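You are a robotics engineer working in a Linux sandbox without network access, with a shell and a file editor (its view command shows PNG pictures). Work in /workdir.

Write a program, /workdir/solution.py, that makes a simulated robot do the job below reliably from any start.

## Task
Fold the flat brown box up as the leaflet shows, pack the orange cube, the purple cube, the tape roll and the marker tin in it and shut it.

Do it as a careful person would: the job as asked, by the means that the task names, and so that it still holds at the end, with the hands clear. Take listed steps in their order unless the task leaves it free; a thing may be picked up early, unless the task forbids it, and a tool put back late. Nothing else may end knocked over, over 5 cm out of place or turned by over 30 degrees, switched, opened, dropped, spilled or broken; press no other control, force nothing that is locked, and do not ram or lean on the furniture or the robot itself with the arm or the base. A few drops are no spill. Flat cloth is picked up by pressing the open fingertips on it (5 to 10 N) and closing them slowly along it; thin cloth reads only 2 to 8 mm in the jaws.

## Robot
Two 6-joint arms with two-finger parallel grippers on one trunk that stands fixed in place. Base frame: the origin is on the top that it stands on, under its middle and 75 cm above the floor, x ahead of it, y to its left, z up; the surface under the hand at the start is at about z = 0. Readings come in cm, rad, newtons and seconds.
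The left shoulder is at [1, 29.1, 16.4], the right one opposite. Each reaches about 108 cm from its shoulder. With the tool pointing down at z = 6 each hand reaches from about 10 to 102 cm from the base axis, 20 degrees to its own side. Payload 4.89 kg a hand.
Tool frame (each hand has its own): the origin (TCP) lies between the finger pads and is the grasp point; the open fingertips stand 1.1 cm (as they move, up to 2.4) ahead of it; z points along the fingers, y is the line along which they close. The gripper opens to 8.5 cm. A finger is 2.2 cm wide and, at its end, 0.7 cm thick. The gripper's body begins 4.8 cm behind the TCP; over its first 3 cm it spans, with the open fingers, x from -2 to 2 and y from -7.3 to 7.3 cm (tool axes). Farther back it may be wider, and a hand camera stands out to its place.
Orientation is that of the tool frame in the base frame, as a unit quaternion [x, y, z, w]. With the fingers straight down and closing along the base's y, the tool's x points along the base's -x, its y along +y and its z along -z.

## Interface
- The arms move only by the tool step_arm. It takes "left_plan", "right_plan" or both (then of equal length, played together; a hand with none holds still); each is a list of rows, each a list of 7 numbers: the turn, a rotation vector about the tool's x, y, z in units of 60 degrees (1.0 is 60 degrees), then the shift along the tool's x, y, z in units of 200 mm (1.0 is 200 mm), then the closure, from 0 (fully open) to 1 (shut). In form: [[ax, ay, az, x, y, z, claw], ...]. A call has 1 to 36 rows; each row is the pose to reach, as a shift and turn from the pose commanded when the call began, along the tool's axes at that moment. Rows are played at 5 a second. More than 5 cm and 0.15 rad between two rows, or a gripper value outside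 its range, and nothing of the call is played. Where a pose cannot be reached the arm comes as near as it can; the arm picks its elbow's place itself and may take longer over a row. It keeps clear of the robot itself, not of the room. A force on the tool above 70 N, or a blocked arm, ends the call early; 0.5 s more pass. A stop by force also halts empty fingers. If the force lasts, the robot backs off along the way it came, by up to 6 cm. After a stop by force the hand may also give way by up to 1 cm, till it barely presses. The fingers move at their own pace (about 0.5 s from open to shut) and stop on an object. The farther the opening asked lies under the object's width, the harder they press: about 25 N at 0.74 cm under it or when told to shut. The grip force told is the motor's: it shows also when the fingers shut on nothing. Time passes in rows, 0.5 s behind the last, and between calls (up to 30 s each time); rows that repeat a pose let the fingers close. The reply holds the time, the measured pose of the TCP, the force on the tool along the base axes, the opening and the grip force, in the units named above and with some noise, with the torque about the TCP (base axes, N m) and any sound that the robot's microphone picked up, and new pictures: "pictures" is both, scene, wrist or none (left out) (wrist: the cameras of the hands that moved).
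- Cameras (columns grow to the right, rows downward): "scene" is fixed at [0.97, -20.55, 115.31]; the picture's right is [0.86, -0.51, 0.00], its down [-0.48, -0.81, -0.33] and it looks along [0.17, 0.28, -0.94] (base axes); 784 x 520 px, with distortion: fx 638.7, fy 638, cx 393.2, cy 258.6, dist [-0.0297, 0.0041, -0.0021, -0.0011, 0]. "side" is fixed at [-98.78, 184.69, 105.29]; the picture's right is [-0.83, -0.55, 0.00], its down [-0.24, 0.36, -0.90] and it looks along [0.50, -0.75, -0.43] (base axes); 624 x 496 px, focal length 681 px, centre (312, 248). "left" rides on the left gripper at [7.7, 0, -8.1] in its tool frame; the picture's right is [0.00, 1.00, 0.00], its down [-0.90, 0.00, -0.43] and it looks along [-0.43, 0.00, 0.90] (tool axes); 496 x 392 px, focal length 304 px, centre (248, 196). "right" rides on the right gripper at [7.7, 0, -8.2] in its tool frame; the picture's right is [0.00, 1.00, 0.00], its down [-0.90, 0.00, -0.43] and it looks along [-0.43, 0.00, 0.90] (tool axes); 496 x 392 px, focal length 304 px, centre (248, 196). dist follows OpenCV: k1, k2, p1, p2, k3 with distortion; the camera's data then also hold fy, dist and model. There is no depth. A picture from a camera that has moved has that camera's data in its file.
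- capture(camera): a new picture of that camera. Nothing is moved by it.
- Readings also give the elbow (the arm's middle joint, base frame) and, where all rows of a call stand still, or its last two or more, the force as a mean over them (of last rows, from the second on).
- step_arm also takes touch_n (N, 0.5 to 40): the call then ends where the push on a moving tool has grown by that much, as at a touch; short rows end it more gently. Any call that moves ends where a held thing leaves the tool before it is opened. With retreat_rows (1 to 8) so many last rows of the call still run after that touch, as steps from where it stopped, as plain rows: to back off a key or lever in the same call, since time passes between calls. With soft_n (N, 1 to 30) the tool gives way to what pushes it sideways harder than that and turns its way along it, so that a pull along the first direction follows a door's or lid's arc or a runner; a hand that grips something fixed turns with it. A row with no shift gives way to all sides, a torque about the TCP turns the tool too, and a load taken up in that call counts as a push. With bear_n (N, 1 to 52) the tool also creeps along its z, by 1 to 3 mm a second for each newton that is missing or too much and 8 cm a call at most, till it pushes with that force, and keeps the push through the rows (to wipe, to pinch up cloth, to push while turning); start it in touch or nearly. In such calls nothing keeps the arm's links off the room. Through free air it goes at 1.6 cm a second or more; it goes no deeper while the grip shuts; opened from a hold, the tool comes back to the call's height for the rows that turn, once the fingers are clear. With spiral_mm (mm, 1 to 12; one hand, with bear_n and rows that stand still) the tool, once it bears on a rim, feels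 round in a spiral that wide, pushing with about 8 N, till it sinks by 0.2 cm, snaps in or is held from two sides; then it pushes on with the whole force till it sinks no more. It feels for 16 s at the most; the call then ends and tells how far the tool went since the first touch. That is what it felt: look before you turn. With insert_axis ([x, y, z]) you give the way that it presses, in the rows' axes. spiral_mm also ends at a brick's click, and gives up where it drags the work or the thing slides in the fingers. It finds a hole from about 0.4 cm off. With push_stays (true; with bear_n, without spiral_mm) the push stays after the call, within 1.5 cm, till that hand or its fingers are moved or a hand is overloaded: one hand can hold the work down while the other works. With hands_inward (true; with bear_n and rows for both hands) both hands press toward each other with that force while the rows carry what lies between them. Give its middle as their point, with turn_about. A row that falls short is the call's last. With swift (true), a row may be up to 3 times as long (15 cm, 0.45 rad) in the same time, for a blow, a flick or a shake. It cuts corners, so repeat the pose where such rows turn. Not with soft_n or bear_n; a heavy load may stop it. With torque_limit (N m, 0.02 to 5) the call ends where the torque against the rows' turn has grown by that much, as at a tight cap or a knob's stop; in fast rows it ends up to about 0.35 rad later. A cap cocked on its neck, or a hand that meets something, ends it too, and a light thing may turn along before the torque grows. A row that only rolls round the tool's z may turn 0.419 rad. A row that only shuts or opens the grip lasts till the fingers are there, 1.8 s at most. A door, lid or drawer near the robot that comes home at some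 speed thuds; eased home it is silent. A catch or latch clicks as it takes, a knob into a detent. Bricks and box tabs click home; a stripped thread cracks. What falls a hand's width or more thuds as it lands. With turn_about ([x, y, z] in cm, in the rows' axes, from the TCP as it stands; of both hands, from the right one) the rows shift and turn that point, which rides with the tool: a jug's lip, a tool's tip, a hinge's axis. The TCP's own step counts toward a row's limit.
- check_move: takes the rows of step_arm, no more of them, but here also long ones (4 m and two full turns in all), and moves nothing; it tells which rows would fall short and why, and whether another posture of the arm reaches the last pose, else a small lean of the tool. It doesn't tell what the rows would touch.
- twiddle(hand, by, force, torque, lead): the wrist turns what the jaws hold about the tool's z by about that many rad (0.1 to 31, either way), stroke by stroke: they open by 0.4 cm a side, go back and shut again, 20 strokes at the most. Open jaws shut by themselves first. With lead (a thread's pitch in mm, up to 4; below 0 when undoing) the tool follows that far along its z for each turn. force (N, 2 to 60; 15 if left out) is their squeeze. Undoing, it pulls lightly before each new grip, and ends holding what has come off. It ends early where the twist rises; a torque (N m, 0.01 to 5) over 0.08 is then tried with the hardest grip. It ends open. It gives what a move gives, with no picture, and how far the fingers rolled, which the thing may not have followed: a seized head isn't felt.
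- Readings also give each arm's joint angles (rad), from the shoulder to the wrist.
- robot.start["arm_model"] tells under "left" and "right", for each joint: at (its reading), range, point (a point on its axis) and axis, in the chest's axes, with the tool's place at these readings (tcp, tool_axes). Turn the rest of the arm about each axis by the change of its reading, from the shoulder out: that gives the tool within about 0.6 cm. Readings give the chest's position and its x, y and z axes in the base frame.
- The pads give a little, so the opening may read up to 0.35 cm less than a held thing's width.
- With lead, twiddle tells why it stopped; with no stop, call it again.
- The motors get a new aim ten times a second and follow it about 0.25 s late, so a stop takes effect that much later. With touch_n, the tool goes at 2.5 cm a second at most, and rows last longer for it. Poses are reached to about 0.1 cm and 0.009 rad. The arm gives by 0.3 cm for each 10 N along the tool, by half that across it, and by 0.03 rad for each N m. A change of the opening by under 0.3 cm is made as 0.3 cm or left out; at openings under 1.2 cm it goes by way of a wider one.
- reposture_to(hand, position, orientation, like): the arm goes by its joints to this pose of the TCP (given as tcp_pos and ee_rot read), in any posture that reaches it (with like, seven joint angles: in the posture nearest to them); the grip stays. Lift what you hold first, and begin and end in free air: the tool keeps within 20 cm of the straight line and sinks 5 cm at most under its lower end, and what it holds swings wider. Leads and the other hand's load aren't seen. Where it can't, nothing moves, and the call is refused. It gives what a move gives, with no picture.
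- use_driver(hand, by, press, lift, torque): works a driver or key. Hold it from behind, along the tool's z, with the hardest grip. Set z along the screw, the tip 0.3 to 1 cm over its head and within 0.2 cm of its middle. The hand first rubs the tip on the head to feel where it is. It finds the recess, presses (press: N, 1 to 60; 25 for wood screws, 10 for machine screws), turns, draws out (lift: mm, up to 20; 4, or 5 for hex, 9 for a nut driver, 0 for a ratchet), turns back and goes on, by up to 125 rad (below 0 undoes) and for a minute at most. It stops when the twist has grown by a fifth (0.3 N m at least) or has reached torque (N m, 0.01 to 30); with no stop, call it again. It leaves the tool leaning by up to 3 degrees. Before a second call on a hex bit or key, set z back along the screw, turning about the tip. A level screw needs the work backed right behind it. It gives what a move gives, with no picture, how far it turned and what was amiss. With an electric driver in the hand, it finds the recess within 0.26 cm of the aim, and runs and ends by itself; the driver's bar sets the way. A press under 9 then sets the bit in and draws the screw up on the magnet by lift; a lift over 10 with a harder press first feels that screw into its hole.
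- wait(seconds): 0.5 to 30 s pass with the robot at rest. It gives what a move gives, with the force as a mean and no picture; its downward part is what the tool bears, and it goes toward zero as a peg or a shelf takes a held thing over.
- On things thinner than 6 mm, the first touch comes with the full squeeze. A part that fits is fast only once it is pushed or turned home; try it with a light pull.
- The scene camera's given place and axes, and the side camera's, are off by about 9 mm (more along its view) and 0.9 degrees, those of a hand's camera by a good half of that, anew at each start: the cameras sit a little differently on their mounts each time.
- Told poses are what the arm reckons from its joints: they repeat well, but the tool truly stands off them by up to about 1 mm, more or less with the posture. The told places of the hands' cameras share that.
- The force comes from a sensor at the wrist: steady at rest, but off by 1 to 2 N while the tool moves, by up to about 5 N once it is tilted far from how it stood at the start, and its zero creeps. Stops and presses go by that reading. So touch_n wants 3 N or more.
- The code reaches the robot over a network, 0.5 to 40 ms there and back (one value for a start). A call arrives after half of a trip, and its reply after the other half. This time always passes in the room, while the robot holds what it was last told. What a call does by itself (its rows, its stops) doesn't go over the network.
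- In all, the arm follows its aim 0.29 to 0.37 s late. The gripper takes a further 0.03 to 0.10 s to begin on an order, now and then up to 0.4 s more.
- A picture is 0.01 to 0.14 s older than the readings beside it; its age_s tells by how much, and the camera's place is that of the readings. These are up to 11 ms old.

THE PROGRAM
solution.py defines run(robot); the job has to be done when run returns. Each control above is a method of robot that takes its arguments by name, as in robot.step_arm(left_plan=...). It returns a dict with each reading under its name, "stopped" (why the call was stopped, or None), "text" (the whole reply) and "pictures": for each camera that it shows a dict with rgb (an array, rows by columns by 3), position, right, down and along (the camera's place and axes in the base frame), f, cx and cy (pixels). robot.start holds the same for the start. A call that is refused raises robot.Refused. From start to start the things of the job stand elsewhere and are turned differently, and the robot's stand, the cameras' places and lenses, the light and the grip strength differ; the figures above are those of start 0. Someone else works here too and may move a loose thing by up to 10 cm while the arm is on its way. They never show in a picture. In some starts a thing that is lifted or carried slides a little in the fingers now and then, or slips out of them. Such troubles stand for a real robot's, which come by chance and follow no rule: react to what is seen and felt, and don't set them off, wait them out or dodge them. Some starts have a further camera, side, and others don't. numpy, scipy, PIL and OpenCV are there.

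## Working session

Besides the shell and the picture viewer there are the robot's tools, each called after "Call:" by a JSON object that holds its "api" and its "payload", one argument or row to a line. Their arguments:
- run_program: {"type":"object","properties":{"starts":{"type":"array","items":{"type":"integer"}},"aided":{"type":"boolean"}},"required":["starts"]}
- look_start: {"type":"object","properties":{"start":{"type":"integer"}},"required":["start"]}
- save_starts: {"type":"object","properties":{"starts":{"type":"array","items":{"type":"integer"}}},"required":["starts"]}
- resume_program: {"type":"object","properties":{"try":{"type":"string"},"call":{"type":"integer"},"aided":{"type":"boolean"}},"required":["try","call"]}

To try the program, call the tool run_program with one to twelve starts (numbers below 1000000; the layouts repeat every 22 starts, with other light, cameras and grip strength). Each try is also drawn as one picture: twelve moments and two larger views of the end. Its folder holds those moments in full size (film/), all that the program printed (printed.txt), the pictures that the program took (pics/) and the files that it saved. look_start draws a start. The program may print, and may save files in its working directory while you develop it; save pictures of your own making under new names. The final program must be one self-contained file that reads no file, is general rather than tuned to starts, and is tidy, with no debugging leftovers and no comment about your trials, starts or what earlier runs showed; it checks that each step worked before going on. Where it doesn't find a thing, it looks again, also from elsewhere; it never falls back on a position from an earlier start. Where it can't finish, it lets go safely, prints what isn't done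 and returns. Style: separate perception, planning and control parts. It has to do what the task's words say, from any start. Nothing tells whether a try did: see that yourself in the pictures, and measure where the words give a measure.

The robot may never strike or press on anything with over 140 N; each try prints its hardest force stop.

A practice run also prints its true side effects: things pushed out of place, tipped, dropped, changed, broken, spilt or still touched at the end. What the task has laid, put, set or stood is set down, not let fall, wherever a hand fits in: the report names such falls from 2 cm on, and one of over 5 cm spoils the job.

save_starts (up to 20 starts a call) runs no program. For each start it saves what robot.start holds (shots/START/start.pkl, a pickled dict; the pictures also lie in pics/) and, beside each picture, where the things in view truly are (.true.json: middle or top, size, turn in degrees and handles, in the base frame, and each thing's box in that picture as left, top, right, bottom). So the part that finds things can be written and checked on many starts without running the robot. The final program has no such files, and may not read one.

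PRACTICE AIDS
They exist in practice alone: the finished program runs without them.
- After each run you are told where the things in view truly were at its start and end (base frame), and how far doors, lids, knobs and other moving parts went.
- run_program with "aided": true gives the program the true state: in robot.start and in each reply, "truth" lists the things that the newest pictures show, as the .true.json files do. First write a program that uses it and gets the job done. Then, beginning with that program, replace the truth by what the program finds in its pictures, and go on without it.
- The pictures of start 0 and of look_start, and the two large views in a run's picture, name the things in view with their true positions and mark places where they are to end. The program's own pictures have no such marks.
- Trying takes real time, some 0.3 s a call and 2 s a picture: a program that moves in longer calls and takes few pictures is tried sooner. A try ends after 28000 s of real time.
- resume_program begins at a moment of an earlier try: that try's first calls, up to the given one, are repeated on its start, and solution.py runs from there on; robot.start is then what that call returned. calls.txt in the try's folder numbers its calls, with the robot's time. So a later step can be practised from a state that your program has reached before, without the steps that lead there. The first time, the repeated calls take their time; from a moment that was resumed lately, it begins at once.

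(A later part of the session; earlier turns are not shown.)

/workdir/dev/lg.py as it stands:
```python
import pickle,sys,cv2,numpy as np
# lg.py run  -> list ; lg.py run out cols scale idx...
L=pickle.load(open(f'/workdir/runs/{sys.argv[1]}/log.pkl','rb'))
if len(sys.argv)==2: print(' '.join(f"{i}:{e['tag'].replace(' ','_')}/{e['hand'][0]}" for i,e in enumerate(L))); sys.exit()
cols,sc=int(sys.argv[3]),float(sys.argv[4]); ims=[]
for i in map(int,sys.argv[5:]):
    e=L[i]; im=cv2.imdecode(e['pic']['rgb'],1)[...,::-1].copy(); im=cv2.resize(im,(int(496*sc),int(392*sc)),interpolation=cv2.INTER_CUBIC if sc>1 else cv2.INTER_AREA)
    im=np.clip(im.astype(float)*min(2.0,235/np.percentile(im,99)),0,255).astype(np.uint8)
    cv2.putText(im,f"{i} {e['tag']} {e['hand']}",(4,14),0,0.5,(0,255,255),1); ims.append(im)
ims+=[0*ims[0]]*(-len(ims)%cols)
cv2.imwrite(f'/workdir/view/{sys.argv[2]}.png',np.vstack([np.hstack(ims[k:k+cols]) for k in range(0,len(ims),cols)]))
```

```bash
cd /workdir; cat feas/a.txt feas/b.txt | cut -c1-330; grep -h -E "KEY|SOUND" runs/081_start*/printed.txt | sed 's/[0-9]\+ //' | sort | uniq -c | sort -rn | head -30
```

```text
1 10 43s >(14,17,0) Rside:r3.0 >(17,17,20) Lside:l2.7 RFE:r3.0 >(19,15,5) RBE:l3.0 >(18,19,25) LFE:r3.0 >(11,15,55) LBE:l3.0 inner:r3.0 roll:r2.9 >(21,11,70) flap:l3.0 >(9,21,100) lid:l2.8 tow(23,20,100) Lwing:l2.4 tow(19,8,35) Rwing:l1.9 orange:l2.4 purple:r2.5 tape r:l2.0 marker:l2.5 >(19,13,75) shut:l1.8
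3 7 120s Rside:l2.7 >(13,18,75) Lside:r2.3 LFE:r3.0 RFE:r2.8 LBE:l1.3 >(14,12,100) RBE:l3.0 >(12,19,95) inner:r3.0 >(15,16,80) roll:l3.0 flap:l3.0 lid:l2.6 tow(18,8,45) Rwing:l2.4 tow(23,19,85) Lwing:l2.4 orange:r2.2 purple:r2.2 tape r:r2.3 marker:r2.4 >(19,11,70) shut:l1.8
4 8 84s Rside:r2.2 >(14,19,20) Lside:l1.7 RFE:r2.3 >(17,22,30) LFE:r2.3 >(11,14,-15) RBE:l2.8 >(11,17,65) LBE:l3.0 inner:r3.0 >(16,14,75) roll:l3.0 flap:l3.0 >(9,21,100) lid:l2.8 tow(23,20,100) Lwing:l2.4 tow(21,14,80) Rwing:l1.0 orange:l2.5 purple:l2.4 tape r:r2.3 marker:r2.0 shut:l1.8
9 11 57s Rside:r3.0 >(19,16,0) Lside:l1.7 >(12,17,20) RFE:r2.7 >(16,12,5) RBE:l3.0 >(8,17,85) LFE:r3.0 >(7,17,65) LBE:l3.0 inner:r1.9 >(13,17,85) roll:l2.9 >(17,14,70) flap:l3.0 >(9,21,100) lid:l2.8 tow(14,21,95) Lwing:l2.1 tow(15,8,40) Rwing:l1.9 orange:l2.5 purple:r2.4 tape r:l1.8 marker:l1.7 >(15,11,60) shut:l1.7
15 11 60s Rside:r2.0 >(9,20,80) Lside:r1.6 LFE:r3.0 LBE:l2.8 >(6,16,55) RFE:r3.0 >part(6,17,74) >(6,18,100) RBE:l2.9 inner:r2.4 >(11,16,75) roll:r3.0 >(14,15,65) flap:l3.0 >(6,20,90) lid:l2.8 tow(14,21,95) Lwing:l2.1 tow(16,12,70) Rwing:l1.0 orange:l2.5 purple:r2.4 >(13,12,-35) tape r:l2.0 marker:r1.8 >(10,16,-60) shut:r1.5
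0 8 67s Lside:l3.0 >(15,17,15) Rside:l2.7 RFE:r2.8 >(19,12,-5) RBE:l3.0 >(25,15,5) LFE:r3.0 >(12,13,50) LBE:l3.0 inner:r3.0 roll:l3.0 flap:l2.9 >(6,20,90) lid:l2.8 tow(26,19,100) Lwing:l2.4 tow(21,5,30) Rwing:l2.1 orange:r2.3 purple:l2.2 tape r:r2.4 marker:l2.4 >(23,4,-20) shut:l1.8
2 7 59s Rside:r3.0 >(20,15,15) Lside:l2.7 RFE:r3.0 LFE:r2.0 >(24,16,5) RBE:l3.0 >(12,14,55) LBE:l2.9 inner:r3.0 roll:l3.0 flap:l2.0 >(6,20,90) lid:l2.8 tow(27,18,100) Lwing:l2.4 tow(19,6,30) Rwing:l2.1 orange:l2.4 purple:l2.5 tape r:r2.3 marker:l2.4 >(22,13,80) shut:l1.8
5 7 50s Rside:r3.0 >(21,14,5) Lside:l2.7 RFE:r3.0 RBE:l3.0 >(26,17,5) LFE:r3.0 >(12,13,50) LBE:l3.0 inner:r3.0 roll:l3.0 flap:l2.9 >(6,20,90) lid:l2.8 tow(25,19,100) Lwing:l2.4 tow(19,6,30) Rwing:l2.1 orange:r2.5 purple:l2.5 tape r:l1.7 marker:l2.4 >(24,5,-20) shut:l1.8
8 7 55s Rside:r3.0 >(17,18,25) Lside:l2.7 RFE:r3.0 LFE:r2.0 >(23,10,15) RBE:l3.0 >(25,4,15) LBE:l3.0 inner:r3.0 roll:r3.0 >(23,5,70) flap:l3.0 >(6,20,90) lid:l2.8 tow(24,20,100) Lwing:l2.4 tow(22,10,65) Rwing:l1.9 orange:r2.5 purple:l2.5 tape r:l1.5 marker:l1.8 shut:l1.7
10 7 26s Rside:r2.6 >(17,18,25) Lside:l2.7 RFE:r3.0 LFE:r2.0 >(21,15,-5) RBE:l2.9 >(12,13,50) LBE:l3.0 inner:r3.0 roll:l3.0 flap:l2.9 >(6,20,90) lid:l2.8 tow(24,20,100) Lwing:l2.4 tow(20,9,40) Rwing:l1.9 orange:r2.5 purple:l2.4 tape r:r2.2 marker:l2.0 >(21,10,70) shut:l1.8
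12 6 37s Rside:r2.8 >(19,20,35) Lside:l2.7 LFE:r3.0 RFE:r2.9 >(27,20,5) RBE:l2.9 >(14,17,65) LBE:l2.7 inner:r3.0 roll:l2.4 flap:l2.0 >(9,21,100) lid:l2.8 tow(27,18,95) Lwing:l2.4 tow(26,13,75) Rwing:l1.9 orange:r2.5 purple:l2.4 tape r:l2.0 marker:r2.3 shut:l1.7
13 8 45s Rside:r3.0 >(17,18,25) Lside:l2.7 RFE:r3.0 LFE:r2.0 >(21,13,0) RBE:l3.0 >(11,15,55) LBE:l3.0 inner:r3.0 roll:r2.9 >(22,11,75) flap:l3.0 >(9,21,100) lid:l2.8 tow(24,19,100) Lwing:l2.4 tow(22,5,5) Rwing:l2.1 orange:l2.4 purple:l2.4 tape r:l1.3 marker:r2.3 >(21,14,80) shut:l1.8
14 6 40s Lside:l3.0 Rside:r1.7 RFE:r3.0 LFE:r1.9 >(19,11,-0) RBE:l3.0 >(15,11,45) LBE:l3.0 inner:r3.0 roll:r2.9 >(23,6,75) flap:l3.0 >(9,21,100) lid:l2.8 tow(26,3,25) Lwing:l2.4 Rwing:l2.1 orange:r2.5 purple:l2.5 tape r:l2.0 marker:l2.5 >(22,2,-15) shut:l1.8
6 6 47s Rside:r2.5 >(21,19,95) Lside:r2.7 RFE:l3.0 LFE:r3.0 LBE:r1.7 >(29,26,10) RBE:l3.0 inner:r3.0 >(27,20,40) roll:r3.0 >(30,18,90) flap:l3.0 >(34,19,95) lid:l2.1 Lwing:l2.4 tow(31,11,70) Rwing:l1.9 orange:l2.4 purple:r2.5 tape r:r2.3 marker:l2.0 shut:l1.6
7 9 87s >(11,-14,-5) Rside:l3.0 >(19,16,75) Lside:r2.7 RFE:l3.0 LFE:r2.4 >(17,6,100) RBE:l2.6 >(11,14,55) LBE:l3.0 >(12,16,65) inner:r3.0 roll:l2.4 flap:l1.7 >(6,20,90) lid:l2.8 tow(28,14,95) Lwing:l2.4 tow(19,5,25) Rwing:l2.1 orange:r2.3 purple:r2.2 tape r:r2.4 marker:r2.4 >(20,8,-40) shut:l1.8
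11 7 80s Rside:l3.0 >(17,-17,-20) Lside:r2.7 RBE:l3.0 >(22,-13,0) RFE:r3.0 >(16,1,90) LFE:r3.0 >(12,-13,60) LBE:r3.0 inner:l2.1 roll:l2.3 >(21,-3,55) flap:l3.0 >(25,-20,5) lid:l2.3 Lwing:l2.4 Rwing:l1.9 orange:r2.0 purple:r2.5 tape r:r2.3 marker:r2.0 >(25,-16,5) shut:l1.7
16 8 51s Lside:l2.3 >(15,16,10) Rside:l2.7 RFE:r3.0 >(19,14,5) RBE:l3.0 >(22,15,20) LFE:r2.9 >(13,13,50) LBE:l3.0 inner:r3.0 roll:l3.0 >(22,10,75) flap:l3.0 >(9,21,100) lid:l2.8 tow(25,3,15) Lwing:l1.9 Rwing:l1.9 orange:l2.5 purple:l2.5 tape r:l1.2 marker:r2.3 >(19,11,70) shut:l1.8
17 7 35s Rside:l2.1 >(21,-14,-5) Lside:r2.7 RFE:r3.0 >(17,-10,-5) RBE:l3.0 >(16,-6,-25) LFE:r3.0 LBE:l2.9 >(8,-17,95) inner:l3.0 roll:l3.0 >(13,-19,-15) flap:l3.0 >(19,-12,-5) lid:l2.2 Lwing:l2.0 Rwing:l1.9 orange:r2.3 purple:r1.6 tape r:r2.4 marker:r2.4 >(20,-9,5) shut:l1.7
18 7 36s Rside:r2.4 >(16,18,25) Lside:l2.7 RFE:r3.0 >(26,21,-5) RBE:l3.0 LFE:r3.0 >(11,15,55) LBE:l3.0 inner:r3.0 roll:r2.9 >(29,20,95) flap:l3.0 >(9,20,95) lid:l2.8 tow(26,17,100) Lwing:l2.4 tow(27,11,75) Rwing:l1.9 orange:l2.4 purple:l2.5 tape r:r2.3 marker:l2.0 shut:l1.7
19 8 30s Rside:r1.7 >(20,16,10) Lside:l2.7 RFE:r2.5 RBE:l2.8 >(22,15,10) LFE:r2.8 >(11,14,55) LBE:l3.0 inner:r3.0 roll:l3.0 >(21,10,70) flap:l3.0 >(9,21,100) lid:l2.8 tow(18,6,30) Rwing:l2.1 tow(23,22,100) Lwing:l2.4 >(21,15,80) orange:l2.4 purple:r2.5 tape r:r1.9 marker:r2.2 shut:l1.8
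100 6 30s Rside:r3.0 >(19,17,20) Lside:l2.7 RFE:r3.0 LFE:r2.4 >(24,16,5) RBE:l3.0 >(15,11,45) LBE:l3.0 inner:r3.0 roll:r2.9 >(22,13,75) flap:l3.0 lid:l2.8 tow(21,9,45) Rwing:l2.6 tow(25,15,75) Lwing:l1.9 orange:r2.5 purple:l2.5 tape r:r2.5 marker:l2.2 shut:l1.7
101 6 69s Rside:r3.0 Lside:l1.9 RFE:r2.5 >(28,21,5) LFE:r3.0 RBE:l2.9 >(11,15,55) LBE:l3.0 inner:r3.0 roll:r2.9 >(29,18,90) flap:l3.0 >(6,20,90) lid:l2.8 tow(25,19,100) Lwing:l2.4 tow(28,12,75) Rwing:l1.9 orange:l2.5 purple:l2.5 tape r:r2.3 marker:r2.2 shut:l1.7
102 7 43s Lside:l2.7 Rside:r2.0 RFE:r3.0 >(25,13,10) RBE:l3.0 LFE:r3.0 >(15,11,45) LBE:l3.0 inner:r3.0 roll:r2.9 >(22,13,75) flap:l3.0 lid:l2.8 tow(21,9,45) Rwing:l2.6 tow(25,17,85) Lwing:l1.9 orange:l2.5 purple:r2.4 >(26,14,90) tape r:l2.2 marker:r2.4 >(24,16,90) shut:l1.8
103 6 45s Rside:l2.6 >(20,-15,-10) Lside:r2.7 RBE:l2.8 RFE:r3.0 LBE:l1.3 >(14,-8,-30) LFE:r3.0 >(14,-11,50) inner:r3.0 roll:l3.0 >(20,-11,45) flap:l3.0 >(20,-19,-5) lid:l2.0 Lwing:l2.2 Rwing:l2.1 orange:r2.3 purple:r1.7 tape r:r2.4 marker:r2.4 >(22,-4,-0) shut:l1.8
104 3 20s Lside:l3.0 Rside:l2.7 RFE:r3.0 LFE:r2.3 >(24,13,10) RBE:l3.0 >(12,13,50) LBE:l3.0 inner:r3.0 roll:l3.0 flap:l2.9 >(24,1,-10) lid:l2.8 Rwing:l2.4 Lwing:l2.1 orange:r2.5 purple:l2.4 tape r:r2.2 marker:l2.0 shut:l1.8
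105 8 41s Rside:r2.8 >(15,19,25) Lside:l2.6 RFE:r2.5 >(26,20,5) RBE:l3.0 LFE:r2.9 >(12,17,65) LBE:l3.0 inner:r3.0 roll:l2.1 >(26,15,90) flap:l3.0 >(9,21,100) lid:l2.8 tow(25,19,100) Lwing:l2.4 tow(21,11,45) Rwing:l1.9 orange:r2.5 purple:l2.4 tape r:l2.0 marker:r2.3 >(24,13,80) shut:l1.8
106 11 44s >(13,16,10) Rside:r3.0 >(16,18,25) Lside:l2.7 RFE:r2.6 >(18,15,5) RBE:l3.0 >(11,18,90) LFE:r3.0 >(12,13,50) LBE:l3.0 inner:r3.0 roll:l3.0 flap:l2.9 >(6,20,90) lid:l2.8 tow(18,8,35) Rwing:l1.9 tow(20,19,85) Lwing:l2.6 orange:r2.5 purple:r2.5 >(16,14,75) tape r:l1.2 >(12,17,-60) marker:l2.3 >(17,11,65) shut:l1.8
107 8 62s >(14,-17,-0) Rside:l3.0 >(21,-14,-0) Lside:r2.7 RFE:r2.9 RBE:l1.1 >(16,-6,-25) LFE:r3.0 LBE:l2.9 >(8,-17,95) inner:l3.0 roll:l3.0 >(29,16,90) flap:l3.0 >(9,21,100) lid:l2.8 tow(27,18,95) Lwing:l2.4 tow(22,10,65) Rwing:l1.9 orange:r2.3 purple:r1.6 tape r:r2.4 marker:r2.4 shut:l1.7
108 7 37s Rside:r2.9 >(17,17,20) Lside:l2.7 RFE:r3.0 >(22,16,15) LFE:r3.0 RBE:l3.0 >(12,14,55) LBE:l2.9 inner:r3.0 roll:l3.0 flap:l2.0 >(6,20,90) lid:l2.8 tow(28,7,100) Lwing:l2.4 tow(17,7,30) Rwing:l2.1 orange:l2.5 purple:l2.5 tape r:l1.7 marker:r2.2 >(20,13,75) shut:l1.8
109 8 68s Lside:l2.4 Rside:r1.7 RFE:r2.5 >(19,21,30) LFE:r3.0 >(15,14,55) LBE:l2.9 >(11,16,-15) RBE:l2.5 >(12,17,55) inner:r3.0 roll:l2.0 >(21,11,70) flap:l3.0 >(9,21,100) lid:l2.8 tow(23,20,100) Lwing:l2.4 tow(22,10,65) Rwing:l1.9 orange:l2.5 purple:l2.5 tape r:r2.3 marker:r2.3 shut:l1.7
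110 7 40s Rside:r1.7 >(17,17,20) Lside:l2.7 RFE:r3.0 >(20,15,10) RBE:l3.0 LFE:r1.3 >(12,13,50) LBE:l3.0 inner:r3.0 roll:l3.0 flap:l2.9 >(6,20,90) lid:l2.8 tow(24,19,100) Lwing:l2.4 tow(19,6,30) Rwing:l2.1 orange:l2.5 purple:l2.5 tape r:l1.7 marker:l2.4 >(21,12,75) shut:l1.8
111 7 50s >(13,-13,15) Rside:l3.0 >(20,-13,-5) Lside:r2.7 RFE:r2.6 RBE:l1.3 >(16,-6,-25) LFE:r3.0 LBE:l2.9 >(7,-18,100) inner:l3.0 roll:l2.6 >(14,-21,-10) flap:l3.0 >(20,-21,0) lid:l2.1 Lwing:l2.2 Rwing:l1.9 orange:r2.5 purple:r2.5 tape r:r1.0 marker:r1.9 >(21,-12,0) shut:l1.7
112 7 44s Rside:r3.0 >(16,19,30) Lside:l2.7 RFE:r3.0 LFE:r2.4 >(27,30,-5) RBE:l2.9 >(11,14,55) LBE:l3.0 inner:r3.0 roll:l3.0 >(22,9,70) flap:l3.0 >(9,21,100) lid:l2.8 tow(24,20,100) Lwing:l2.4 tow(21,10,65) Rwing:l1.9 orange:r2.3 purple:r2.5 tape r:l2.3 marker:l1.8 shut:l1.7
113 7 40s Rside:r3.0 >(19,17,20) Lside:l2.7 LFE:r2.4 RFE:r1.9 >(22,11,10) RBE:l3.0 >(13,11,45) LBE:l3.0 inner:r3.0 roll:r2.9 >(21,10,70) flap:l3.0 >(9,21,100) lid:l2.8 tow(23,3,10) Lwing:l1.8 Rwing:l1.9 orange:l2.5 purple:l2.4 tape r:l1.3 marker:r2.3 >(21,13,75) shut:l1.8
114 7 46s Rside:r3.0 >(17,18,25) Lside:l2.7 RFE:r3.0 LFE:r2.0 >(23,18,15) RBE:l2.8 >(11,15,55) LBE:l3.0 inner:r3.0 roll:r2.9 >(22,20,85) flap:l3.0 >(6,20,90) lid:l2.8 tow(24,11,45) Lwing:l2.4 Rwing:l1.9 orange:l2.4 purple:l2.5 tape r:r2.3 marker:r2.3 >(24,14,85) shut:l1.8
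115 5 39s Rside:l2.0 >(23,-11,-0) Lside:r2.7 RBE:l3.0 RFE:r2.9 LBE:l1.8 >(19,14,90) LFE:r3.0 >(16,9,50) inner:r3.0 roll:r3.0 flap:l3.0 >(24,-22,5) lid:l2.5 Lwing:l2.4 Rwing:l1.9 orange:r2.2 purple:r2.2 tape r:r2.3 marker:r1.5 >(24,-15,10) shut:l1.7
      6    SOUND heard: click, click
      6    KEY the left upper arm leant on something, up to 10 N 
      6    KEY heard click, click
      1    SOUND heard: thud
      1    KEY the left upper arm leant on something, up to 9 N 
      1    KEY the left upper arm leant on something, up to 5 N 
      1    KEY the left upper arm leant on something, up to 11 N 
      1    KEY right hand out of reach, approached as far as the arm can row 1 (row 1: joint 3 at its end (1 is at the shoulder); short by 0.8 cm and 0.0 rad)
      1    KEY left hand out of reach, approached as far as the arm can row 4 (row 4: the arm would meet the other arm; short by 2.0 cm and 0.0 rad)
      1    KEY left hand out of reach, approached as far as the arm can row 3 (row 3: the arm would meet the other arm; short by 0.9 cm and 0.0 rad)
      1    KEY left hand out of reach, approached as far as the arm can row 1 (row 1: the arm would meet the other arm; short by 3.2 cm and 0.105 rad)
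      1    KEY heard thud
```

```bash
cd /workdir && f() { grep -v -E "^   (edge|press|confirm|pattern|view)|T confirm_box err=\([^)]*\)$|= find_box True" runs/$1/printed.txt | cut -c1-210; }; f 081_start0 | sed -n '/^plan inner/,/^pack orange/p'
```

```text
plan inner right 3.0 2.7 off 0 z [ 0.  0. -1.] t 469
   pin [0.  6.8 0.4] [ 0.2 -0.  -1. ] [-1.9  5.9 48.9]
   peak [ -0.  -14.2   4.1] F [-0.8 -1.7  2.3] w 0.0 call 195
   pinched [  0.  -15.5   2.3] F [-0.6 -1.   0.8] w 0.27 call 200
   fit 0.97 0.98 112.0 {'front': 40, 'inner': 33}
      T find_box Rside=81.9 err=(0.0, -0.2, 0, 0) front=46.3 inner=21.5 rim=4.7
plan roll right 2.9 1.9 off -5 z [ 0.  0. -1.] t 531
   pin [5.  2.9 0.4] [-0.1  0.1 -1. ] [-5.3  1.5 39.3]
   arc [-5.  -6.8  5.8] F [ 0.4 -1.5  4.1] w 0.0 call 217
   down [-4.9 -8.2  2.4] F [-1.3  8.7 11.1] w 5.51 call 219
   pinch [-4.9 -9.2  2.4] F [ 0.7 -1.7 10.2] w 2.4 call 220
   pinched [-5.  -9.6  2. ] F [ 0.4  0.6 -0.1] w 0.92 call 225
   pin [  6.1 -10.2   5.1] [-0.2  0.  -1. ] [ 0.3 -2.  45.8]
   ratchet [  6.1 -10.4   5. ] F [-0.4 -6.  43.7] w 0.0 call 233
      T ratchet LFE=89.9 Lside=88.3 RFE=89.9 Rside=88.3 err=(0.0, -0.1, -1, 0) front=90.4 inner=110.7 rim=69.3
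   KEY 236 heard click, click
   SOUND 236 heard: click, click
   ratchet [  6.1 -10.3   4.9] F [-0.2 -4.9 44.6] w 0.0 call 237
      T ratchet err=(0.0, -0.1, -1, 0) inner=100.1 rim=80.3
   ratchet [  6.1 -10.3   4.9] F [-0.  -4.4 44.5] w 0.0 call 241
      T ratchet err=(0.1, -0.2, -1, 0)
   fit 1.0 0.99 127.5 {'front': 90, 'inner': 90}
      T find_box err=(-0.0, -0.0, 0, 0) inner=97.5
  move to [28. 19.] 90.0 for flap 3.0
   fit 1.0 0.99 113.5 {}
      T find_box err=(0.1, 0.1, 0, 0)
plan flap left 3.0 3.0 off 0 z [ 0.  0. -1.] t 632
   pin [-5.9 18.7  0.2] [ 0.  0. -1.] [-2.4 -5.5 49.1]
   peak [-0.1 33.3  3.7] F [ 4.5 -0.2 22.9] w 0.0 call 273
   fit 1.0 0.99 133.5 {'flap': 56}
      T find_box err=(0.1, 0.2, 0, 0) flap=56.4
plan lid left 1.9 1.0 off 0 z [ 0.3 -0.2 -0.9] t 681
   pin [-5.  -4.   0.5] [ 0.1  0.1 -1. ] [-5.  -4.6 40.3]
   bears True [-0.04 -0.2  -0.05]
   on [-0.  30.6  0.6] F [-1.1  2.8 -1.5] w 6.51 call 290
      T on err=(0.1, 0.3, 0, 0) flap=81.2
   ridden [-0.   3.4 17. ] F [-1.1 -1.2 -1.5] w 6.48 call 292
      T ridden err=(-0.0, 0.4, 0, 0) flap=56.3 lid=111.1
   grip 0.92 4.0
   grip 0.89 12.1
   back up [-0.   9.7 20. ] F [-0.6  4.6 -3.2] w 1.43 call 308
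      T back up LBE=90.1 err=(-0.0, 0.4, 0, 0) flap=165.6 lid=-3.1
   held [-0.  14.9 19.5] F [-1.  -1.2 -2.4] w 0.89 call 312
      T held err=(0.1, 0.4, 1, 1) flap=172.0 lid=20.0
wing left wing 2.0 1.1 t 765
       10 1.3 0.89       22 2.9 0.97       33 6.1 1.16       44 11.0 1.43       56 18.1 1.57       72 11.5 1.35       90 0.0 0.89       155 0.0 0.89   wing [-6.6 12.5 19.8] F [-4.9 -1.9 -1. ] w 0.0 call 325
      T wing LBE=86.4 Lwing=140.7 RBE=86.4 back=53.2 err=(-1.2, -0.8, -1, 1) lid=30.4
   wing push 5.0
  move to [24. 10.] 25.0 for right wing 2.7
wing right wing 2.7 2.1 t 805
       10 1.3 0.89       22 2.9 0.92       33 4.8 1.11       44 9.7 1.4       56 17.3 1.57       72 11.5 1.27       90 0.0 0.84       155 0.0 0.84   wing [ 6.1 12.4 19.8] F [ 6.1 -0.4  0.5] w 0.0 call 341
      T wing Lwing=82.5 Rwing=147.1 back=48.7 err=(1.3, 1.1, 2, 3)
   wing push 5.3
   fit 0.18 0.77 97.5 {'back': -10, 'lid': 44, 'flap': 104, 'right wing': 101, 'left wing': 88}
     = find_box False call 348 log 62 ([24.0, 10.0], 25)
      T find_box LBE=83.8 RBE=83.9 Rwing=86.6 back=34.7 err=(6.1, -2.7, -6, 57) flap=137.7 lid=2.0
   fit 0.12 0.56 204.0 {'back': 15, 'lid': 56, 'flap': 104, 'right wing': 98, 'left wing': 79}
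     = find_box False call 350 log 63 ([24.0, 10.0], 25)
      T find_box err=(5.6, -3.3, -5, 58)
   fit 0.41 0.51 152.0 {'back': 9, 'lid': 51, 'flap': 104, 'right wing': 82, 'left wing': 102}
     = find_box False call 352 log 64 ([24.0, 10.0], 25)
      T find_box err=(2.2, -12.5, -50, 14) flap=104.2
   fit 0.82 0.94 154.5 {'back': 36, 'lid': 41, 'flap': 104, 'right wing': 45, 'left wing': 86}
      T find_box err=(0.5, -0.5, 1, 13) lid=22.5
  move to [13. 15.] 75.0 for lid 2.5
      T confirm_box back=42.7 err=(0.8, -0.1, -4, 13)
   fit 0.86 0.96 103.5 {}
      T find_box err=(-0.6, 0.1, 1, 0)
plan lid left 2.5 1.9 off 0 z [ 0.  -0.2 -1. ] t 914
   pin [ 0.  -3.   0.6] [ 0.3  0.3 -0.9] [-2.7 -2.8 39.3]
   bears False [-0.   -0.6  -0.15]
   on [-0.  11.9 20.5] F [-0.4 -0.5 -0.3] w 6.4 call 378
      T on err=(-0.2, 0.0, 1, 0) lid=19.9
   ridden [-0.   1.1 21. ] F [ 0.4 -0.6  0.2] w 6.4 call 380
      T ridden back=36.3 err=(-0.2, 0.0, 1, 0)
   KEY 386 the left upper arm leant on something, up to 5 N 
   grip 0.0 20.1
RETRY the lid is not between the fingers
   fit 1.0 0.98 120.5 {'back': 44, 'lid': 3, 'flap': 110, 'right wing': 86, 'left wing': 82}
      T find_box back=31.5 err=(0.1, 0.0, 0, 0)
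pack orange cube right 2.4 2.4 t 974
```

```bash
cd /workdir && grep -n -B12 -A6 "claw_for(3.0)" runs/075_start11/solution.py | sed -n 20,80p; python3 dev/lg.py 081_start0 a 4 0.8 59 60 61 62 63 64 65 66
```

```text
--
1419-        rows = [(self.scene.box @ at_tip(point, R), 1.0) for point in path]
1420-        partner = [(hinge(arms.tip(holder), Z, sign * deg) @ held, 1.0) for deg in twists]
1421-        for i, j in ((0, 7), (7, 10), (10, 13), (13, 17), (17, 26)):
1422-            arms.play(hand, rows[i:j], partner[i:j])
1423-            self.eyes.check(replace(self.scene, angles=dict(self.scene.angles)), 'wing', hand); print('      ', arms.width(holder), arms.reply[holder + '_wrist_torque'])
1424-        arms.wait(5.0)
1425-        self.trace(hand, [*path[-2:12:-1], path[13] + [3 * sign, -3, 2]], R, step=1.5)
1426-        self.scene.angles[name] = 87
1427-
1428-    def let_go_of_lid(self, plan):
1429-        arms, hand = self.arms, plan.hand
1430-        arms.shift(hand, -0.8 * Z, step=0.3)
1431:        arms.grip(hand, claw_for(3.0))
1432-        arms.withdraw(hand, 6 * Z)
1433-        self.scene.angles.update(back=42, lid=18, flap=104)
1434-
1435-    def shut(self, plan):
1436-        """Pushes the lid up and over from behind, and presses it in."""
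1437-        arms, hand, x, R, angles = self.arms, plan.hand, plan.offset, plan.work[0][:3, :3], self.scene.angles
```

View /workdir/view/a.png

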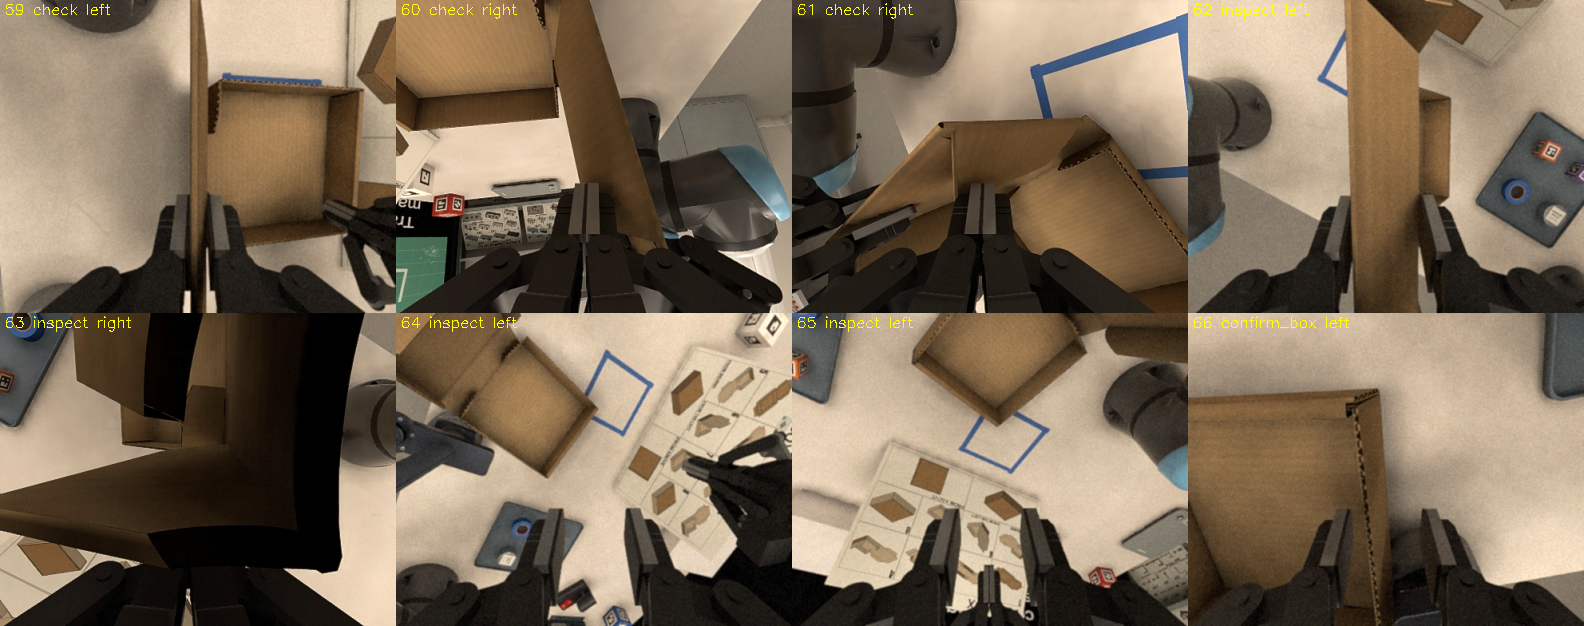

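```bash
cd /workdir && f() { grep -v -E "^   (edge|press|confirm|pattern|view)|T confirm_box err=\([^)]*\)$|= find_box True|SOUND" runs/$1/printed.txt | cut -c1-230; }; f 081_start11 | sed -n '/^plan roll/,/call 466/p'; echo; echo =====13;  f 081_start13 | sed -n '/^plan roll/,/^pack orange/p'
```

```text
plan roll left 3.0 2.0 off 5 z [-0.2  0.  -1. ] t 577
      T confirm_box err=(0.1, 0.0, 0, 0) front=44.5
   pin [-5.   3.   0.3] [ 0.  0. -1.] [-1.6 -0.5 40. ]
   arc [ 5.  -6.8  5.9] F [-0.4 -1.7  4.8] w 0.0 call 250
   down [ 4.8 -8.   2.6] F [-5.6 18.4 17.7] w 5.77 call 252
   pinch [ 5.  -9.2  2.5] F [-0.8  2.5 12.6] w 2.33 call 253
   pinched [ 5.  -9.6  2. ] F [-0.6  0.1  0.4] w 0.93 call 258
   pin [-6.  -9.5  5.6] [ 0.  0. -1.] [-3.5 -0.1 46.2]
   KEY 264 heard click, click
   ratchet [-6.  -9.5  5.3] F [-1.8  4.4 45.7] w 0.0 call 266
      T ratchet LFE=89.6 Lside=89.3 RFE=89.6 Rside=89.3 err=(0.0, 0.1, 0, 0) front=89.8 inner=89.9 rim=90.7
   ratchet [-6.  -9.5  5.3] F [-2.   2.9 45.8] w 0.0 call 270
      T ratchet err=(0.0, 0.1, 0, 0)
   ratchet [-6.  -9.5  5.3] F [-1.4  2.5 45.5] w 0.0 call 274
      T ratchet err=(0.0, 0.1, 0, 0)
   fit 1.0 0.99 134.0 {'front': 90, 'inner': 90}
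      T find_box err=(-0.0, -0.1, 0, 0)
plan flap left 1.6 1.3 off 5 z [ 0.  0. -1.] t 654
   pin [ 6.  18.7  0.3] [ 0.  0. -1.] [-3.7 -5.1 50. ]
   peak [-5.  33.1  3.6] F [ 2.7 -1.9 16.9] w 0.0 call 300
   fit 0.99 0.98 152.5 {'flap': 63}
      T find_box err=(-0.1, -0.0, 0, 0) flap=60.1
  move to [ 25. -21.] 10.0 for lid 2.3
   fit 1.0 0.99 137.0 {}
      T find_box err=(0.0, -0.1, 0, 0)
plan lid left 2.3 2.0 off 0 z [ 0.  -0.2 -1. ] t 754
   pin [ 0.  -5.5  0.4] [-0.1  0.1 -1. ] [-4.4  2.9 40.2]
   bears True [0.06 0.09 0.15]
   on [ 0.1 30.8  0.8] F [-1.4  0.6  0.9] w 6.39 call 328
      T on err=(0.0, 0.1, 0, 0) flap=76.7
   ridden [ 0.   3.4 16.8] F [-1.9  0.3  0.9] w 6.45 call 330
      T ridden err=(-0.1, 0.1, 0, 0) flap=60.4 lid=112.6
STOP stopped in row 5 (left hand): the held thing left the tool; the commanded pose is now the measured one [ 0.98  0.1   1.9   1.99  1.57 -1.99] [-0.03 -0.29  2.69  2.23  1.46 -1.78]
   grip 0.84 25.5
   back up [ 0.   9.7 20.2] F [-1.3  6.6  2.4] w 1.36 call 345
      T back up err=(-0.1, 0.1, 0, 0) flap=164.9 lid=-2.2
   held [-0.  15.  19.6] F [-1.5 -0.4 -0.2] w 0.81 call 349
      T held err=(-0.1, 0.1, 0, 2) flap=172.0 lid=24.4
wing left wing 2.5 1.9 t 827
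       10 1.3 0.93       22 5.2 1.08       33 11.0 1.27       44 16.0 0.84       56 4.8 0.84       72 2.5 0.84       90 0.0 0.84       155 0.0 0.84   wing [-6.3 12.6 19.9] F [ 0.4  0.1 -0.6] w 0.0 call 362
      T wing LBE=86.0 Lwing=9.2 RBE=86.0 back=46.0 err=(-3.0, 1.4, -2, 7) lid=31.2
   wing push 1.1
wing right wing 2.1 1.2 t 858
       10 1.3 0.93       22 4.7 1.08       33 10.3 1.33       44 16.8 1.55       56 22.2 1.52       72 11.5 1.08       90 0.0 0.81       155 0.0 0.81   wing [ 6.1 12.4 19.8] F [ 5.1 -1.9  1.4] w 0.0 call 376
      T wing Rwing=148.2 back=49.0 err=(-2.2, 1.4, -2, 5) lid=27.9
   wing push 4.8
   fit 0.99 0.97 124.5 {'back': 42, 'lid': 24, 'flap': 104, 'right wing': 84, 'left wing': 10}
      T find_box Rwing=87.1 back=43.2 err=(0.1, -0.2, 1, 0) flap=104.2 lid=22.6
plan lid left 1.9 1.3 off 0 z [ 0.  -0.2 -1. ] t 896
   pin [-5.  -4.1  0.6] [-0.3  0.3 -0.9] [-3.3  2.1 40.9]
   bears False [-0.   -0.6  -0.15]
   on [-0.  17.7 19.4] F [-0.8  0.5  0.6] w 6.45 call 396
      T on err=(0.0, 0.0, 0, 0)
   ridden [ 0.   0.2 21.8] F [-1.9  0.7  1.3] w 6.45 call 398
      T ridden LBE=88.0 err=(0.0, 0.0, 0, 0) lid=51.4
   grip 0.87 3.1
   grip 0.56 28.1
   back up [-0.   9.6 20.1] F [-0.9  3.   4.5] w 1.27 call 414
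      T back up err=(0.0, 0.0, 0, 0) flap=152.1 lid=58.5
   held [ 0.  15.  19.5] F [-1.3  0.5  1.9] w 0.53 call 418
      T held err=(-0.0, 0.8, 0, 0) flap=172.0 lid=55.9
  move to [ 25. -21.] -10.0 for left wing 2.5
wing left wing 2.5 1.9 t 978
       10 1.3 0.53       22 2.9 0.53       33 4.0 0.53       44 4.0 0.53       56 4.0 0.53       72 2.1 0.53       90 0.0 0.53       155 0.0 0.53   wing [-6.3 12.6 19.8] F [ 0.5  0.3 -0.6] w 0.0 call 433
      T wing LBE=84.0 RBE=84.0 back=32.3 err=(-0.0, 2.3, 0, 0) lid=46.4
   wing push 0.4
   fit 1.0 0.95 130.5 {'back': 37, 'lid': 21, 'flap': 104, 'right wing': 85, 'left wing': 11}
      T find_box back=38.0 err=(-0.0, -0.1, 0, 0) flap=104.2 lid=20.7
  move to [ 27. -19.] 0.0 for lid 2.5
   fit 1.0 0.99 109.5 {}
      T find_box err=(0.0, 0.0, 0, 0)
plan lid left 2.5 1.9 off 0 z [ 0.  -0.2 -1. ] t 1046
   pin [ 0.  -3.   0.6] [-0.3  0.3 -0.9] [-3.5  1.3 41.7]
   bears False [ 0.   -0.6  -0.15]
   on [ 0.1 17.7 19.3] F [-1.3  0.8  0.6] w 6.39 call 464
      T on err=(0.0, 0.1, 0, 0) lid=31.2
   ridden [ 0.   0.2 21.6] F [-1.2  0.5  1.1] w 6.39 call 466

=====13
plan roll left 3.0 1.7 off 5 z [-0.2  0.  -1. ] t 519
   pin [-5.   3.1  0.4] [ 0.   0.2 -1. ] [-3.2 -3.7 38.7]
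   arc [ 5.  -6.8  5.8] F [ 0.  -1.1  4.9] w 0.0 call 216
   down [ 4.9 -8.2  2.4] F [-5.1 12.  14.5] w 5.47 call 218
   pinch [ 5.  -9.4  2.3] F [-0.4 -2.3  5.9] w 2.11 call 219
   pinched [ 5.  -9.6  2. ] F [0.5 0.7 0.5] w 0.92 call 224
   pin [-5.9 -9.5  5.5] [ 0.  0. -1.] [-2.7 -4.7 45.6]
   ratchet [-5.9 -9.5  5.4] F [-5.1  1.3 43.5] w 0.0 call 232
      T ratchet LFE=89.8 Lside=88.6 RFE=89.8 Rside=88.6 err=(0.0, 0.0, 0, 0) front=90.3 inner=104.7 rim=75.6
   KEY 234 heard click, click
   ratchet [-5.9 -9.5  5.2] F [-3.6  2.9 43.7] w 0.0 call 236
      T ratchet err=(-0.1, 0.1, 0, 0) inner=90.6 rim=90.0
   ratchet [-5.9 -9.5  5.2] F [-3.6  2.2 43.3] w 0.0 call 240
      T ratchet err=(-0.1, 0.1, 0, 0)
   fit 1.0 0.99 135.0 {'front': 90, 'inner': 90}
      T find_box err=(0.1, 0.2, 0, 0)
plan flap left 2.4 1.6 off 5 z [ 0.  0. -1.] t 600
   pin [ 0.1 18.8  0.3] [ 0.   0.4 -0.9] [-1.6 -6.  48.8]
   peak [-5.1 33.2  3.6] F [ 4.3 -1.  21.1] w 0.0 call 264
   fit 1.0 0.99 145.5 {'flap': 64}
      T find_box err=(-0.0, 0.1, 0, 0) flap=58.9
  move to [ 6. 20.] 90.0 for lid 2.8
   fit 0.99 0.99 156.5 {}
      T find_box err=(0.2, 0.1, 0, 0) inner=92.3 rim=86.9
plan lid left 2.8 2.2 off 0 z [ 0.  -0.2 -1. ] t 672
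   pin [-0.  -2.9  0.7] [ 0.   0.4 -0.9] [-3.7 -4.7 38.6]
   bears True [ 0.01 -0.43 -1.13]
   on [ 0.  30.3 -0.5] F [0.5 2.9 0. ] w 6.49 call 291
      T on err=(0.0, 0.2, 0, 0) flap=82.9 lid=-4.6
   ridden [ 0.   3.4 17. ] F [0.5 1.1 0.1] w 6.43 call 293
      T ridden err=(0.0, 0.3, 0, 0) flap=59.0 lid=109.7
   KEY 299 the left upper arm leant on something, up to 10 N 
   KEY 300 the left upper arm leant on something, up to 10 N 
   grip 0.85 3.5
   grip 0.85 13.2
   back up [-0.   9.8 20.2] F [ 2.   7.8 -1.4] w 1.19 call 309
      T back up err=(0.1, 0.3, 0, 0) flap=167.1 lid=-3.5
   held [ 0.  15.1 19.5] F [ 0.2  0.1 -0.4] w 0.82 call 313
      T held err=(0.0, 0.2, 0, 1) flap=172.0 lid=22.6
  move to [24. 19.] 100.0 for left wing 2.5
wing left wing 2.5 1.9 t 772
       10 1.3 0.85       22 3.5 0.95       33 7.4 0.99       44 8.4 1.05       56 10.0 0.99       72 4.5 0.85       90 0.0 0.82       155 0.0 0.82   wing [-6.5 12.5 19.8] F [-3.9 -1.2  0.6] w 0.0 call 328
      T wing LBE=85.8 Lwing=148.2 RBE=85.8 back=45.5 err=(-2.4, 0.9, -2, 6) lid=33.6
   wing push 4.1
  move to [21.  9.] 65.0 for right wing 2.0
wing right wing 2.0 1.1 t 811
       10 1.3 0.85       22 3.5 0.88       33 5.6 0.95       44 7.4 0.95       56 7.4 0.92       72 3.5 0.85       90 0.0 0.82       155 0.0 0.82   wing [ 6.9 13.2 19.8] F [ 3.5 -1.9 -0.7] w 0.0 call 344
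      T wing Lwing=87.2 Rwing=143.1 back=50.8 err=(-0.9, 1.1, -1, 3) lid=25.5
   wing push 5.2
   fit 1.0 0.97 126.5 {'back': 44, 'lid': 13, 'flap': 105, 'right wing': 84, 'left wing': 2}
      T find_box Rwing=84.0 back=40.0 err=(0.1, 0.1, 1, 0) flap=104.3 lid=18.8
  move to [22. 14.] 70.0 for lid 2.5
   fit 0.93 0.95 104.0 {}
      T find_box err=(0.1, 0.1, 0, 0)
plan lid left 2.5 1.9 off 0 z [ 0.  -0.2 -1. ] t 896
   pin [ 0.1 -3.1  0.6] [ 0.3  0.3 -0.9] [-4.7 -4.2 39.2]
   bears False [-0.   -0.6  -0.15]
   on [-0.1 17.7 19.4] F [0.5 1.  0.2] w 6.39 call 376
      T on err=(0.1, 0.1, 0, 0) lid=22.9
   ridden [ 0.   0.1 21.7] F [0.4 1.6 0.2] w 6.39 call 378
      T ridden back=68.8 err=(0.1, 0.1, 0, 0) lid=50.4
   grip 0.54 33.9
   back up [-0.1  9.6 20.1] F [-0.9  3.9  3.5] w 1.29 call 392
      T back up err=(0.2, 0.1, 0, 0) flap=152.8 lid=57.8
   held [-0.  15.  19.5] F [ 0.8  0.3 -0.3] w 0.51 call 396
      T held err=(0.2, 0.8, 0, 0) flap=172.0 lid=55.5
wing left wing 2.2 1.6 t 968
       10 1.3 0.51       22 2.9 0.51       33 4.0 0.51       44 4.0 0.51       56 4.0 0.51       72 2.1 0.51       90 0.0 0.51       155 0.0 0.51   wing [-7.3 13.  19.9] F [-1.6 -2.4  2.4] w 0.0 call 409
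      T wing LBE=83.2 Lwing=131.0 RBE=83.2 back=29.9 err=(0.2, 2.0, 0, 0) lid=50.3
   wing push 3.6
   fit 0.97 0.97 118.5 {'back': 42, 'lid': 15, 'flap': 103, 'right wing': 86, 'left wing': 18}
      T find_box Lwing=70.3 back=38.6 err=(0.3, 0.2, 0, 0) flap=104.2 lid=19.6
plan lid left 2.5 1.9 off 0 z [ 0.  -0.2 -1. ] t 1005
   pin [ 0.  -3.   0.6] [ 0.3  0.3 -0.9] [-4.4 -2.7 39.2]
   bears False [ 0.   -0.6  -0.15]
   on [-0.1 17.7 19.4] F [0.4 0.8 0. ] w 6.39 call 429
      T on err=(0.1, 0.2, 0, 0) lid=24.6
   ridden [-0.   0.2 21.7] F [1.2 1.4 0.2] w 6.39 call 431
      T ridden back=67.1 err=(0.1, 0.2, 0, 0) lid=52.2
   grip 0.54 33.7
   back up [-0.1  9.6 20.1] F [0.2 4.1 4.1] w 1.19 call 445
      T back up err=(0.1, 0.3, 0, 0) flap=152.8 lid=60.1
   held [-0.  15.1 19.5] F [0.4 1.4 0.4] w 0.51 call 449
      T held err=(0.1, 0.5, 0, 0) flap=172.0 lid=58.0
wing left wing 2.7 1.8 t 1073
       10 1.3 0.51       22 2.9 0.51       33 4.0 0.51       44 4.0 0.51       56 4.0 0.51       72 2.1 0.51       90 0.0 0.51       155 0.0 0.51   wing [-5.8 12.7 19.8] F [-1.2  0.1 -0.6] w 0.0 call 462
      T wing Lwing=87.3 back=28.4 err=(0.1, 1.0, 0, 0) lid=55.3
   wing push 0.6
   fit 1.0 0.99 100.0 {'back': 31, 'lid': 21, 'flap': 107, 'right wing': 81, 'left wing': 56}
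      T find_box Lwing=60.4 back=34.4 err=(0.1, 0.1, 1, 0) flap=104.2 lid=18.0
  move to [12. 20.] 95.0 for lid 2.5
   fit 0.99 0.98 150.0 {}
      T find_box err=(0.2, -0.0, 0, 0)
plan lid left 2.4 1.8 off 0 z [ 0.  -0.2 -1. ] t 1148
   pin [-0.  -3.1  0.5] [ 0.3  0.3 -0.9] [-4.5 -7.7 40.4]
   bears False [-0.   -0.6  -0.15]
   on [ 0.  22.3 16.2] F [0.7 0.2 0.1] w 6.39 call 493
      T on err=(0.2, 0.2, 0, 0) lid=19.9
   ridden [ 0.1  0.7 21.5] F [ 0.7  1.1 -0.2] w 6.39 call 495
      T ridden back=64.7 err=(0.2, 0.2, 0, 0) lid=53.9
   grip 0.65 32.2
   back up [-0.1  9.7 20.1] F [1.5 4.6 4.9] w 1.36 call 509
      T back up err=(0.2, 0.2, 0, 0) flap=154.7
   held [ 0.1 15.  19.4] F [ 0.6 -0.3  0.4] w 0.54 call 513
      T held err=(0.1, 0.7, 0, 0) flap=172.0 lid=51.1
wing left wing 2.1 1.2 t 1217
       10 1.3 0.54       22 2.9 0.54       33 4.0 0.54       44 4.0 0.54       56 4.0 0.54       72 2.1 0.54       90 0.0 0.54       155 0.0 0.54   wing [-7.4 13.1 19.8] F [-2.6 -1.8  1.3] w 0.0 call 526
      T wing Lwing=144.3 back=35.0 err=(0.1, 1.5, 0, 0) lid=45.4
   wing push 4.0
   fit 1.0 0.99 133.0 {'back': 30, 'lid': 15, 'flap': 107, 'right wing': 84, 'left wing': 85}
      T find_box Lwing=84.2 back=28.5 err=(0.2, 0.3, 0, 0) flap=104.2 lid=16.3
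pack orange cube right 2.7 1.4 t 1255
```

```bash
cd /workdir && f() { grep -v -E "^   (edge|press|confirm|pattern|view)|T confirm_box err=\([^)]*\)$|= find_box True|SOUND" runs/$1/printed.txt | cut -c1-230; }; f 081_start3 | sed -n '/^plan lid/,/^pack orange/p'; grep -h -E "RETRY|STOP|BUMP" runs/081_start{3,6,9}/printed.txt | cut -c1-200 | uniq -c | head -20; python3 dev/lg.py 081_start13 | tr ' ' '\n' | sed -n '54,66p' | tr '\n' ' '
```

```text
plan lid left 2.8 2.2 off 0 z [ 0.  -0.2 -1. ] t 725
   pin [-0.  -3.   0.7] [ 0.   0.4 -0.9] [-3.8 -7.5 40.7]
   bears False [ 0.  -0.6 -1.2]
   on [ 0.  30.3 -0.5] F [0.6 3.9 2.6] w 6.5 call 305
      T on err=(-0.1, 0.3, 0, 0) flap=84.6 lid=-6.3
   ridden [ 0.   3.4 17. ] F [-1.3 -0.1  2.7] w 6.38 call 307
      T ridden err=(-0.1, 0.4, 0, 0) flap=59.2 lid=110.3
   KEY 313 the left upper arm leant on something, up to 10 N 
   KEY 314 the left upper arm leant on something, up to 9 N 
STOP stopped in row 5 (left hand): the held thing left the tool; the commanded pose is now the measured one [ 1.47 -0.68  2.41  1.72  1.57 -0.02] [ 1.11  0.59  1.66  2.02  1.21 -2.17]
   grip 0.87 16.8
   back up [-0.   9.7 20.1] F [ 1.   5.1 -0.4] w 1.29 call 322
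      T back up Rwing=8.5 err=(-0.0, 0.4, 0, 0) flap=165.9 inner=90.9 lid=-3.1 rim=88.3
   held [-0.  15.  19.6] F [-0.  -0.5 -0.1] w 0.8 call 326
      T held err=(-0.1, 0.3, 0, 1) flap=172.0 lid=20.8
  move to [30. 18.] 95.0 for left wing 2.5
wing left wing 2.5 1.9 t 816
       10 1.3 0.91       22 5.0 1.06       33 10.8 1.37       44 18.8 1.6       56 22.2 1.63       72 11.8 1.18       90 0.0 0.8       155 0.0 0.8   wing [-6.4 12.4 19.7] F [-3.8 -2.  -0.4] w 0.0 call 342
      T wing LBE=85.6 Lwing=143.9 RBE=85.6 back=43.8 err=(-2.8, 1.2, -1, 6) lid=34.8
   wing push 5.3
  move to [21.  9.] 65.0 for right wing 2.0
wing right wing 2.0 1.1 t 856
       10 1.3 0.84       22 3.7 0.99       33 8.9 1.22       44 14.9 1.37       56 18.8 1.41       72 10.5 1.1       90 0.0 0.8       155 0.0 0.76   wing [ 7.  13.1 19.7] F [ 3.4 -0.9  0.4] w 0.0 call 358
      T wing Lwing=84.4 Rwing=145.5 back=50.7 err=(0.1, 1.2, 0, 1) lid=25.4
   wing push 4.0
   fit 0.76 0.79 81.0 {'back': 82, 'lid': 10, 'flap': 103, 'right wing': -10, 'left wing': -6}
     = find_box False call 365 log 65 ([21.0, 9.0], 65)
      T find_box Rwing=85.4 back=36.2 err=(-0.3, -0.7, 5, 37) flap=136.9 lid=2.8
STOP stopped in row 5 (left hand): the held thing left the tool; the commanded pose is now the measured one [ 1.01 -0.68  1.95  1.47  1.69 -0.64] [1.02 0.79 0.78 0.94 1.07 2.85]
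   fit 0.24 0.48 141.5 {'back': 54, 'lid': 24, 'flap': 101, 'right wing': 88, 'left wing': 0}
     = find_box False call 368 log 66 ([21.0, 9.0], 65)
      T find_box back=42.1 err=(-1.3, -4.4, -2, 0) flap=104.2 lid=21.5
   fit 1.0 0.98 248.0 {'back': 41, 'lid': 23, 'flap': 106, 'right wing': 83, 'left wing': 83}
      T find_box err=(-0.0, -0.0, 0, 0)
pack orange cube right 2.1 2.1 t 910
      1 STOP stopped in row 5 (left hand): the held thing left the tool; the commanded pose is now the measured one [ 1.47 -0.68  2.41  1.72  1.57 -0.02] [ 1.11  0.59  1.66  2.02  1.21 -2.17]
      1 STOP stopped in row 5 (left hand): the held thing left the tool; the commanded pose is now the measured one [ 1.01 -0.68  1.95  1.47  1.69 -0.64] [1.02 0.79 0.78 0.94 1.07 2.85]
      1 RETRY the fingers do not pass the orange cube
      1 STOP stopped in row 27 (right hand): the held thing left the tool; the commanded pose is now the measured one [ 1.2  -0.08  1.21  0.93  1.81 -0.86] [-0.22 -0.24  1.98  2.11  1.4   2.39]
      1 RETRY the right hand's move ended early (stopped in row 27 (right hand): the held thing left the tool; the commanded pose is now the measured one)
      9 RETRY there is no place with room for the purple cube
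      1 STOP out of reach [ 0.86 -0.1   2.34  2.23  1.57  0.42] [1.2  0.1  1.31 1.41 1.57 1.03]
      2 STOP out of reach [ 0.71 -0.47  2.6   2.13  1.57 -0.86] [ 1.2   0.1   1.3   1.4   1.57 -0.03]
      1 STOP stopped in row 5 (left hand): the held thing left the tool; the commanded pose is now the measured one [ 1.62 -0.65  2.42  1.77  1.57  0.04] [ 1.14  0.55  1.74  2.12  1.19 -2.04]
      1 STOP out of reach [ 0.74 -0.36  1.64  1.27  1.57  1.79] [1.02 1.17 0.02 0.49 1.17 2.71]
      1 STOP stopped in row 1 (right hand): the held thing left the tool; the commanded pose is now the measured one [ 1.04 -0.31  2.71  2.25  1.72 -0.79] [ 1.03  0.28  2.19  2.64  1.52 -0.27]
      1 STOP stopped in row 4 (left hand): the held thing left the tool; the commanded pose is now the measured one [ 1.64 -0.64  2.41  1.77  1.58  0.07] [ 1.14  0.56  1.73  2.1   1.19 -2.04]
      1 STOP stopped in row 14 (right hand): the force on the tool passed its limit at 70 N (the readings are from after the stop); the commanded pose is now the measured one [ 1.75 -0.59  2.3   1.66  1.83  0
      1 RETRY the left hand's move ended early (stopped in row 14 (right hand): the force on the tool passed its limit at 70 N (the readings are from after the stop); the commanded pose is now the measured on
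      3 RETRY the left hand has no free way to its work
53:inspect/l 54:confirm_box/l 55:confirm_box/r 56:check/l 57:check/l 58:check/l 59:check/l 60:check/r 61:check/r 62:inspect/l 63:confirm_box/l 64:inspect/l 65:confirm_box/l 
```

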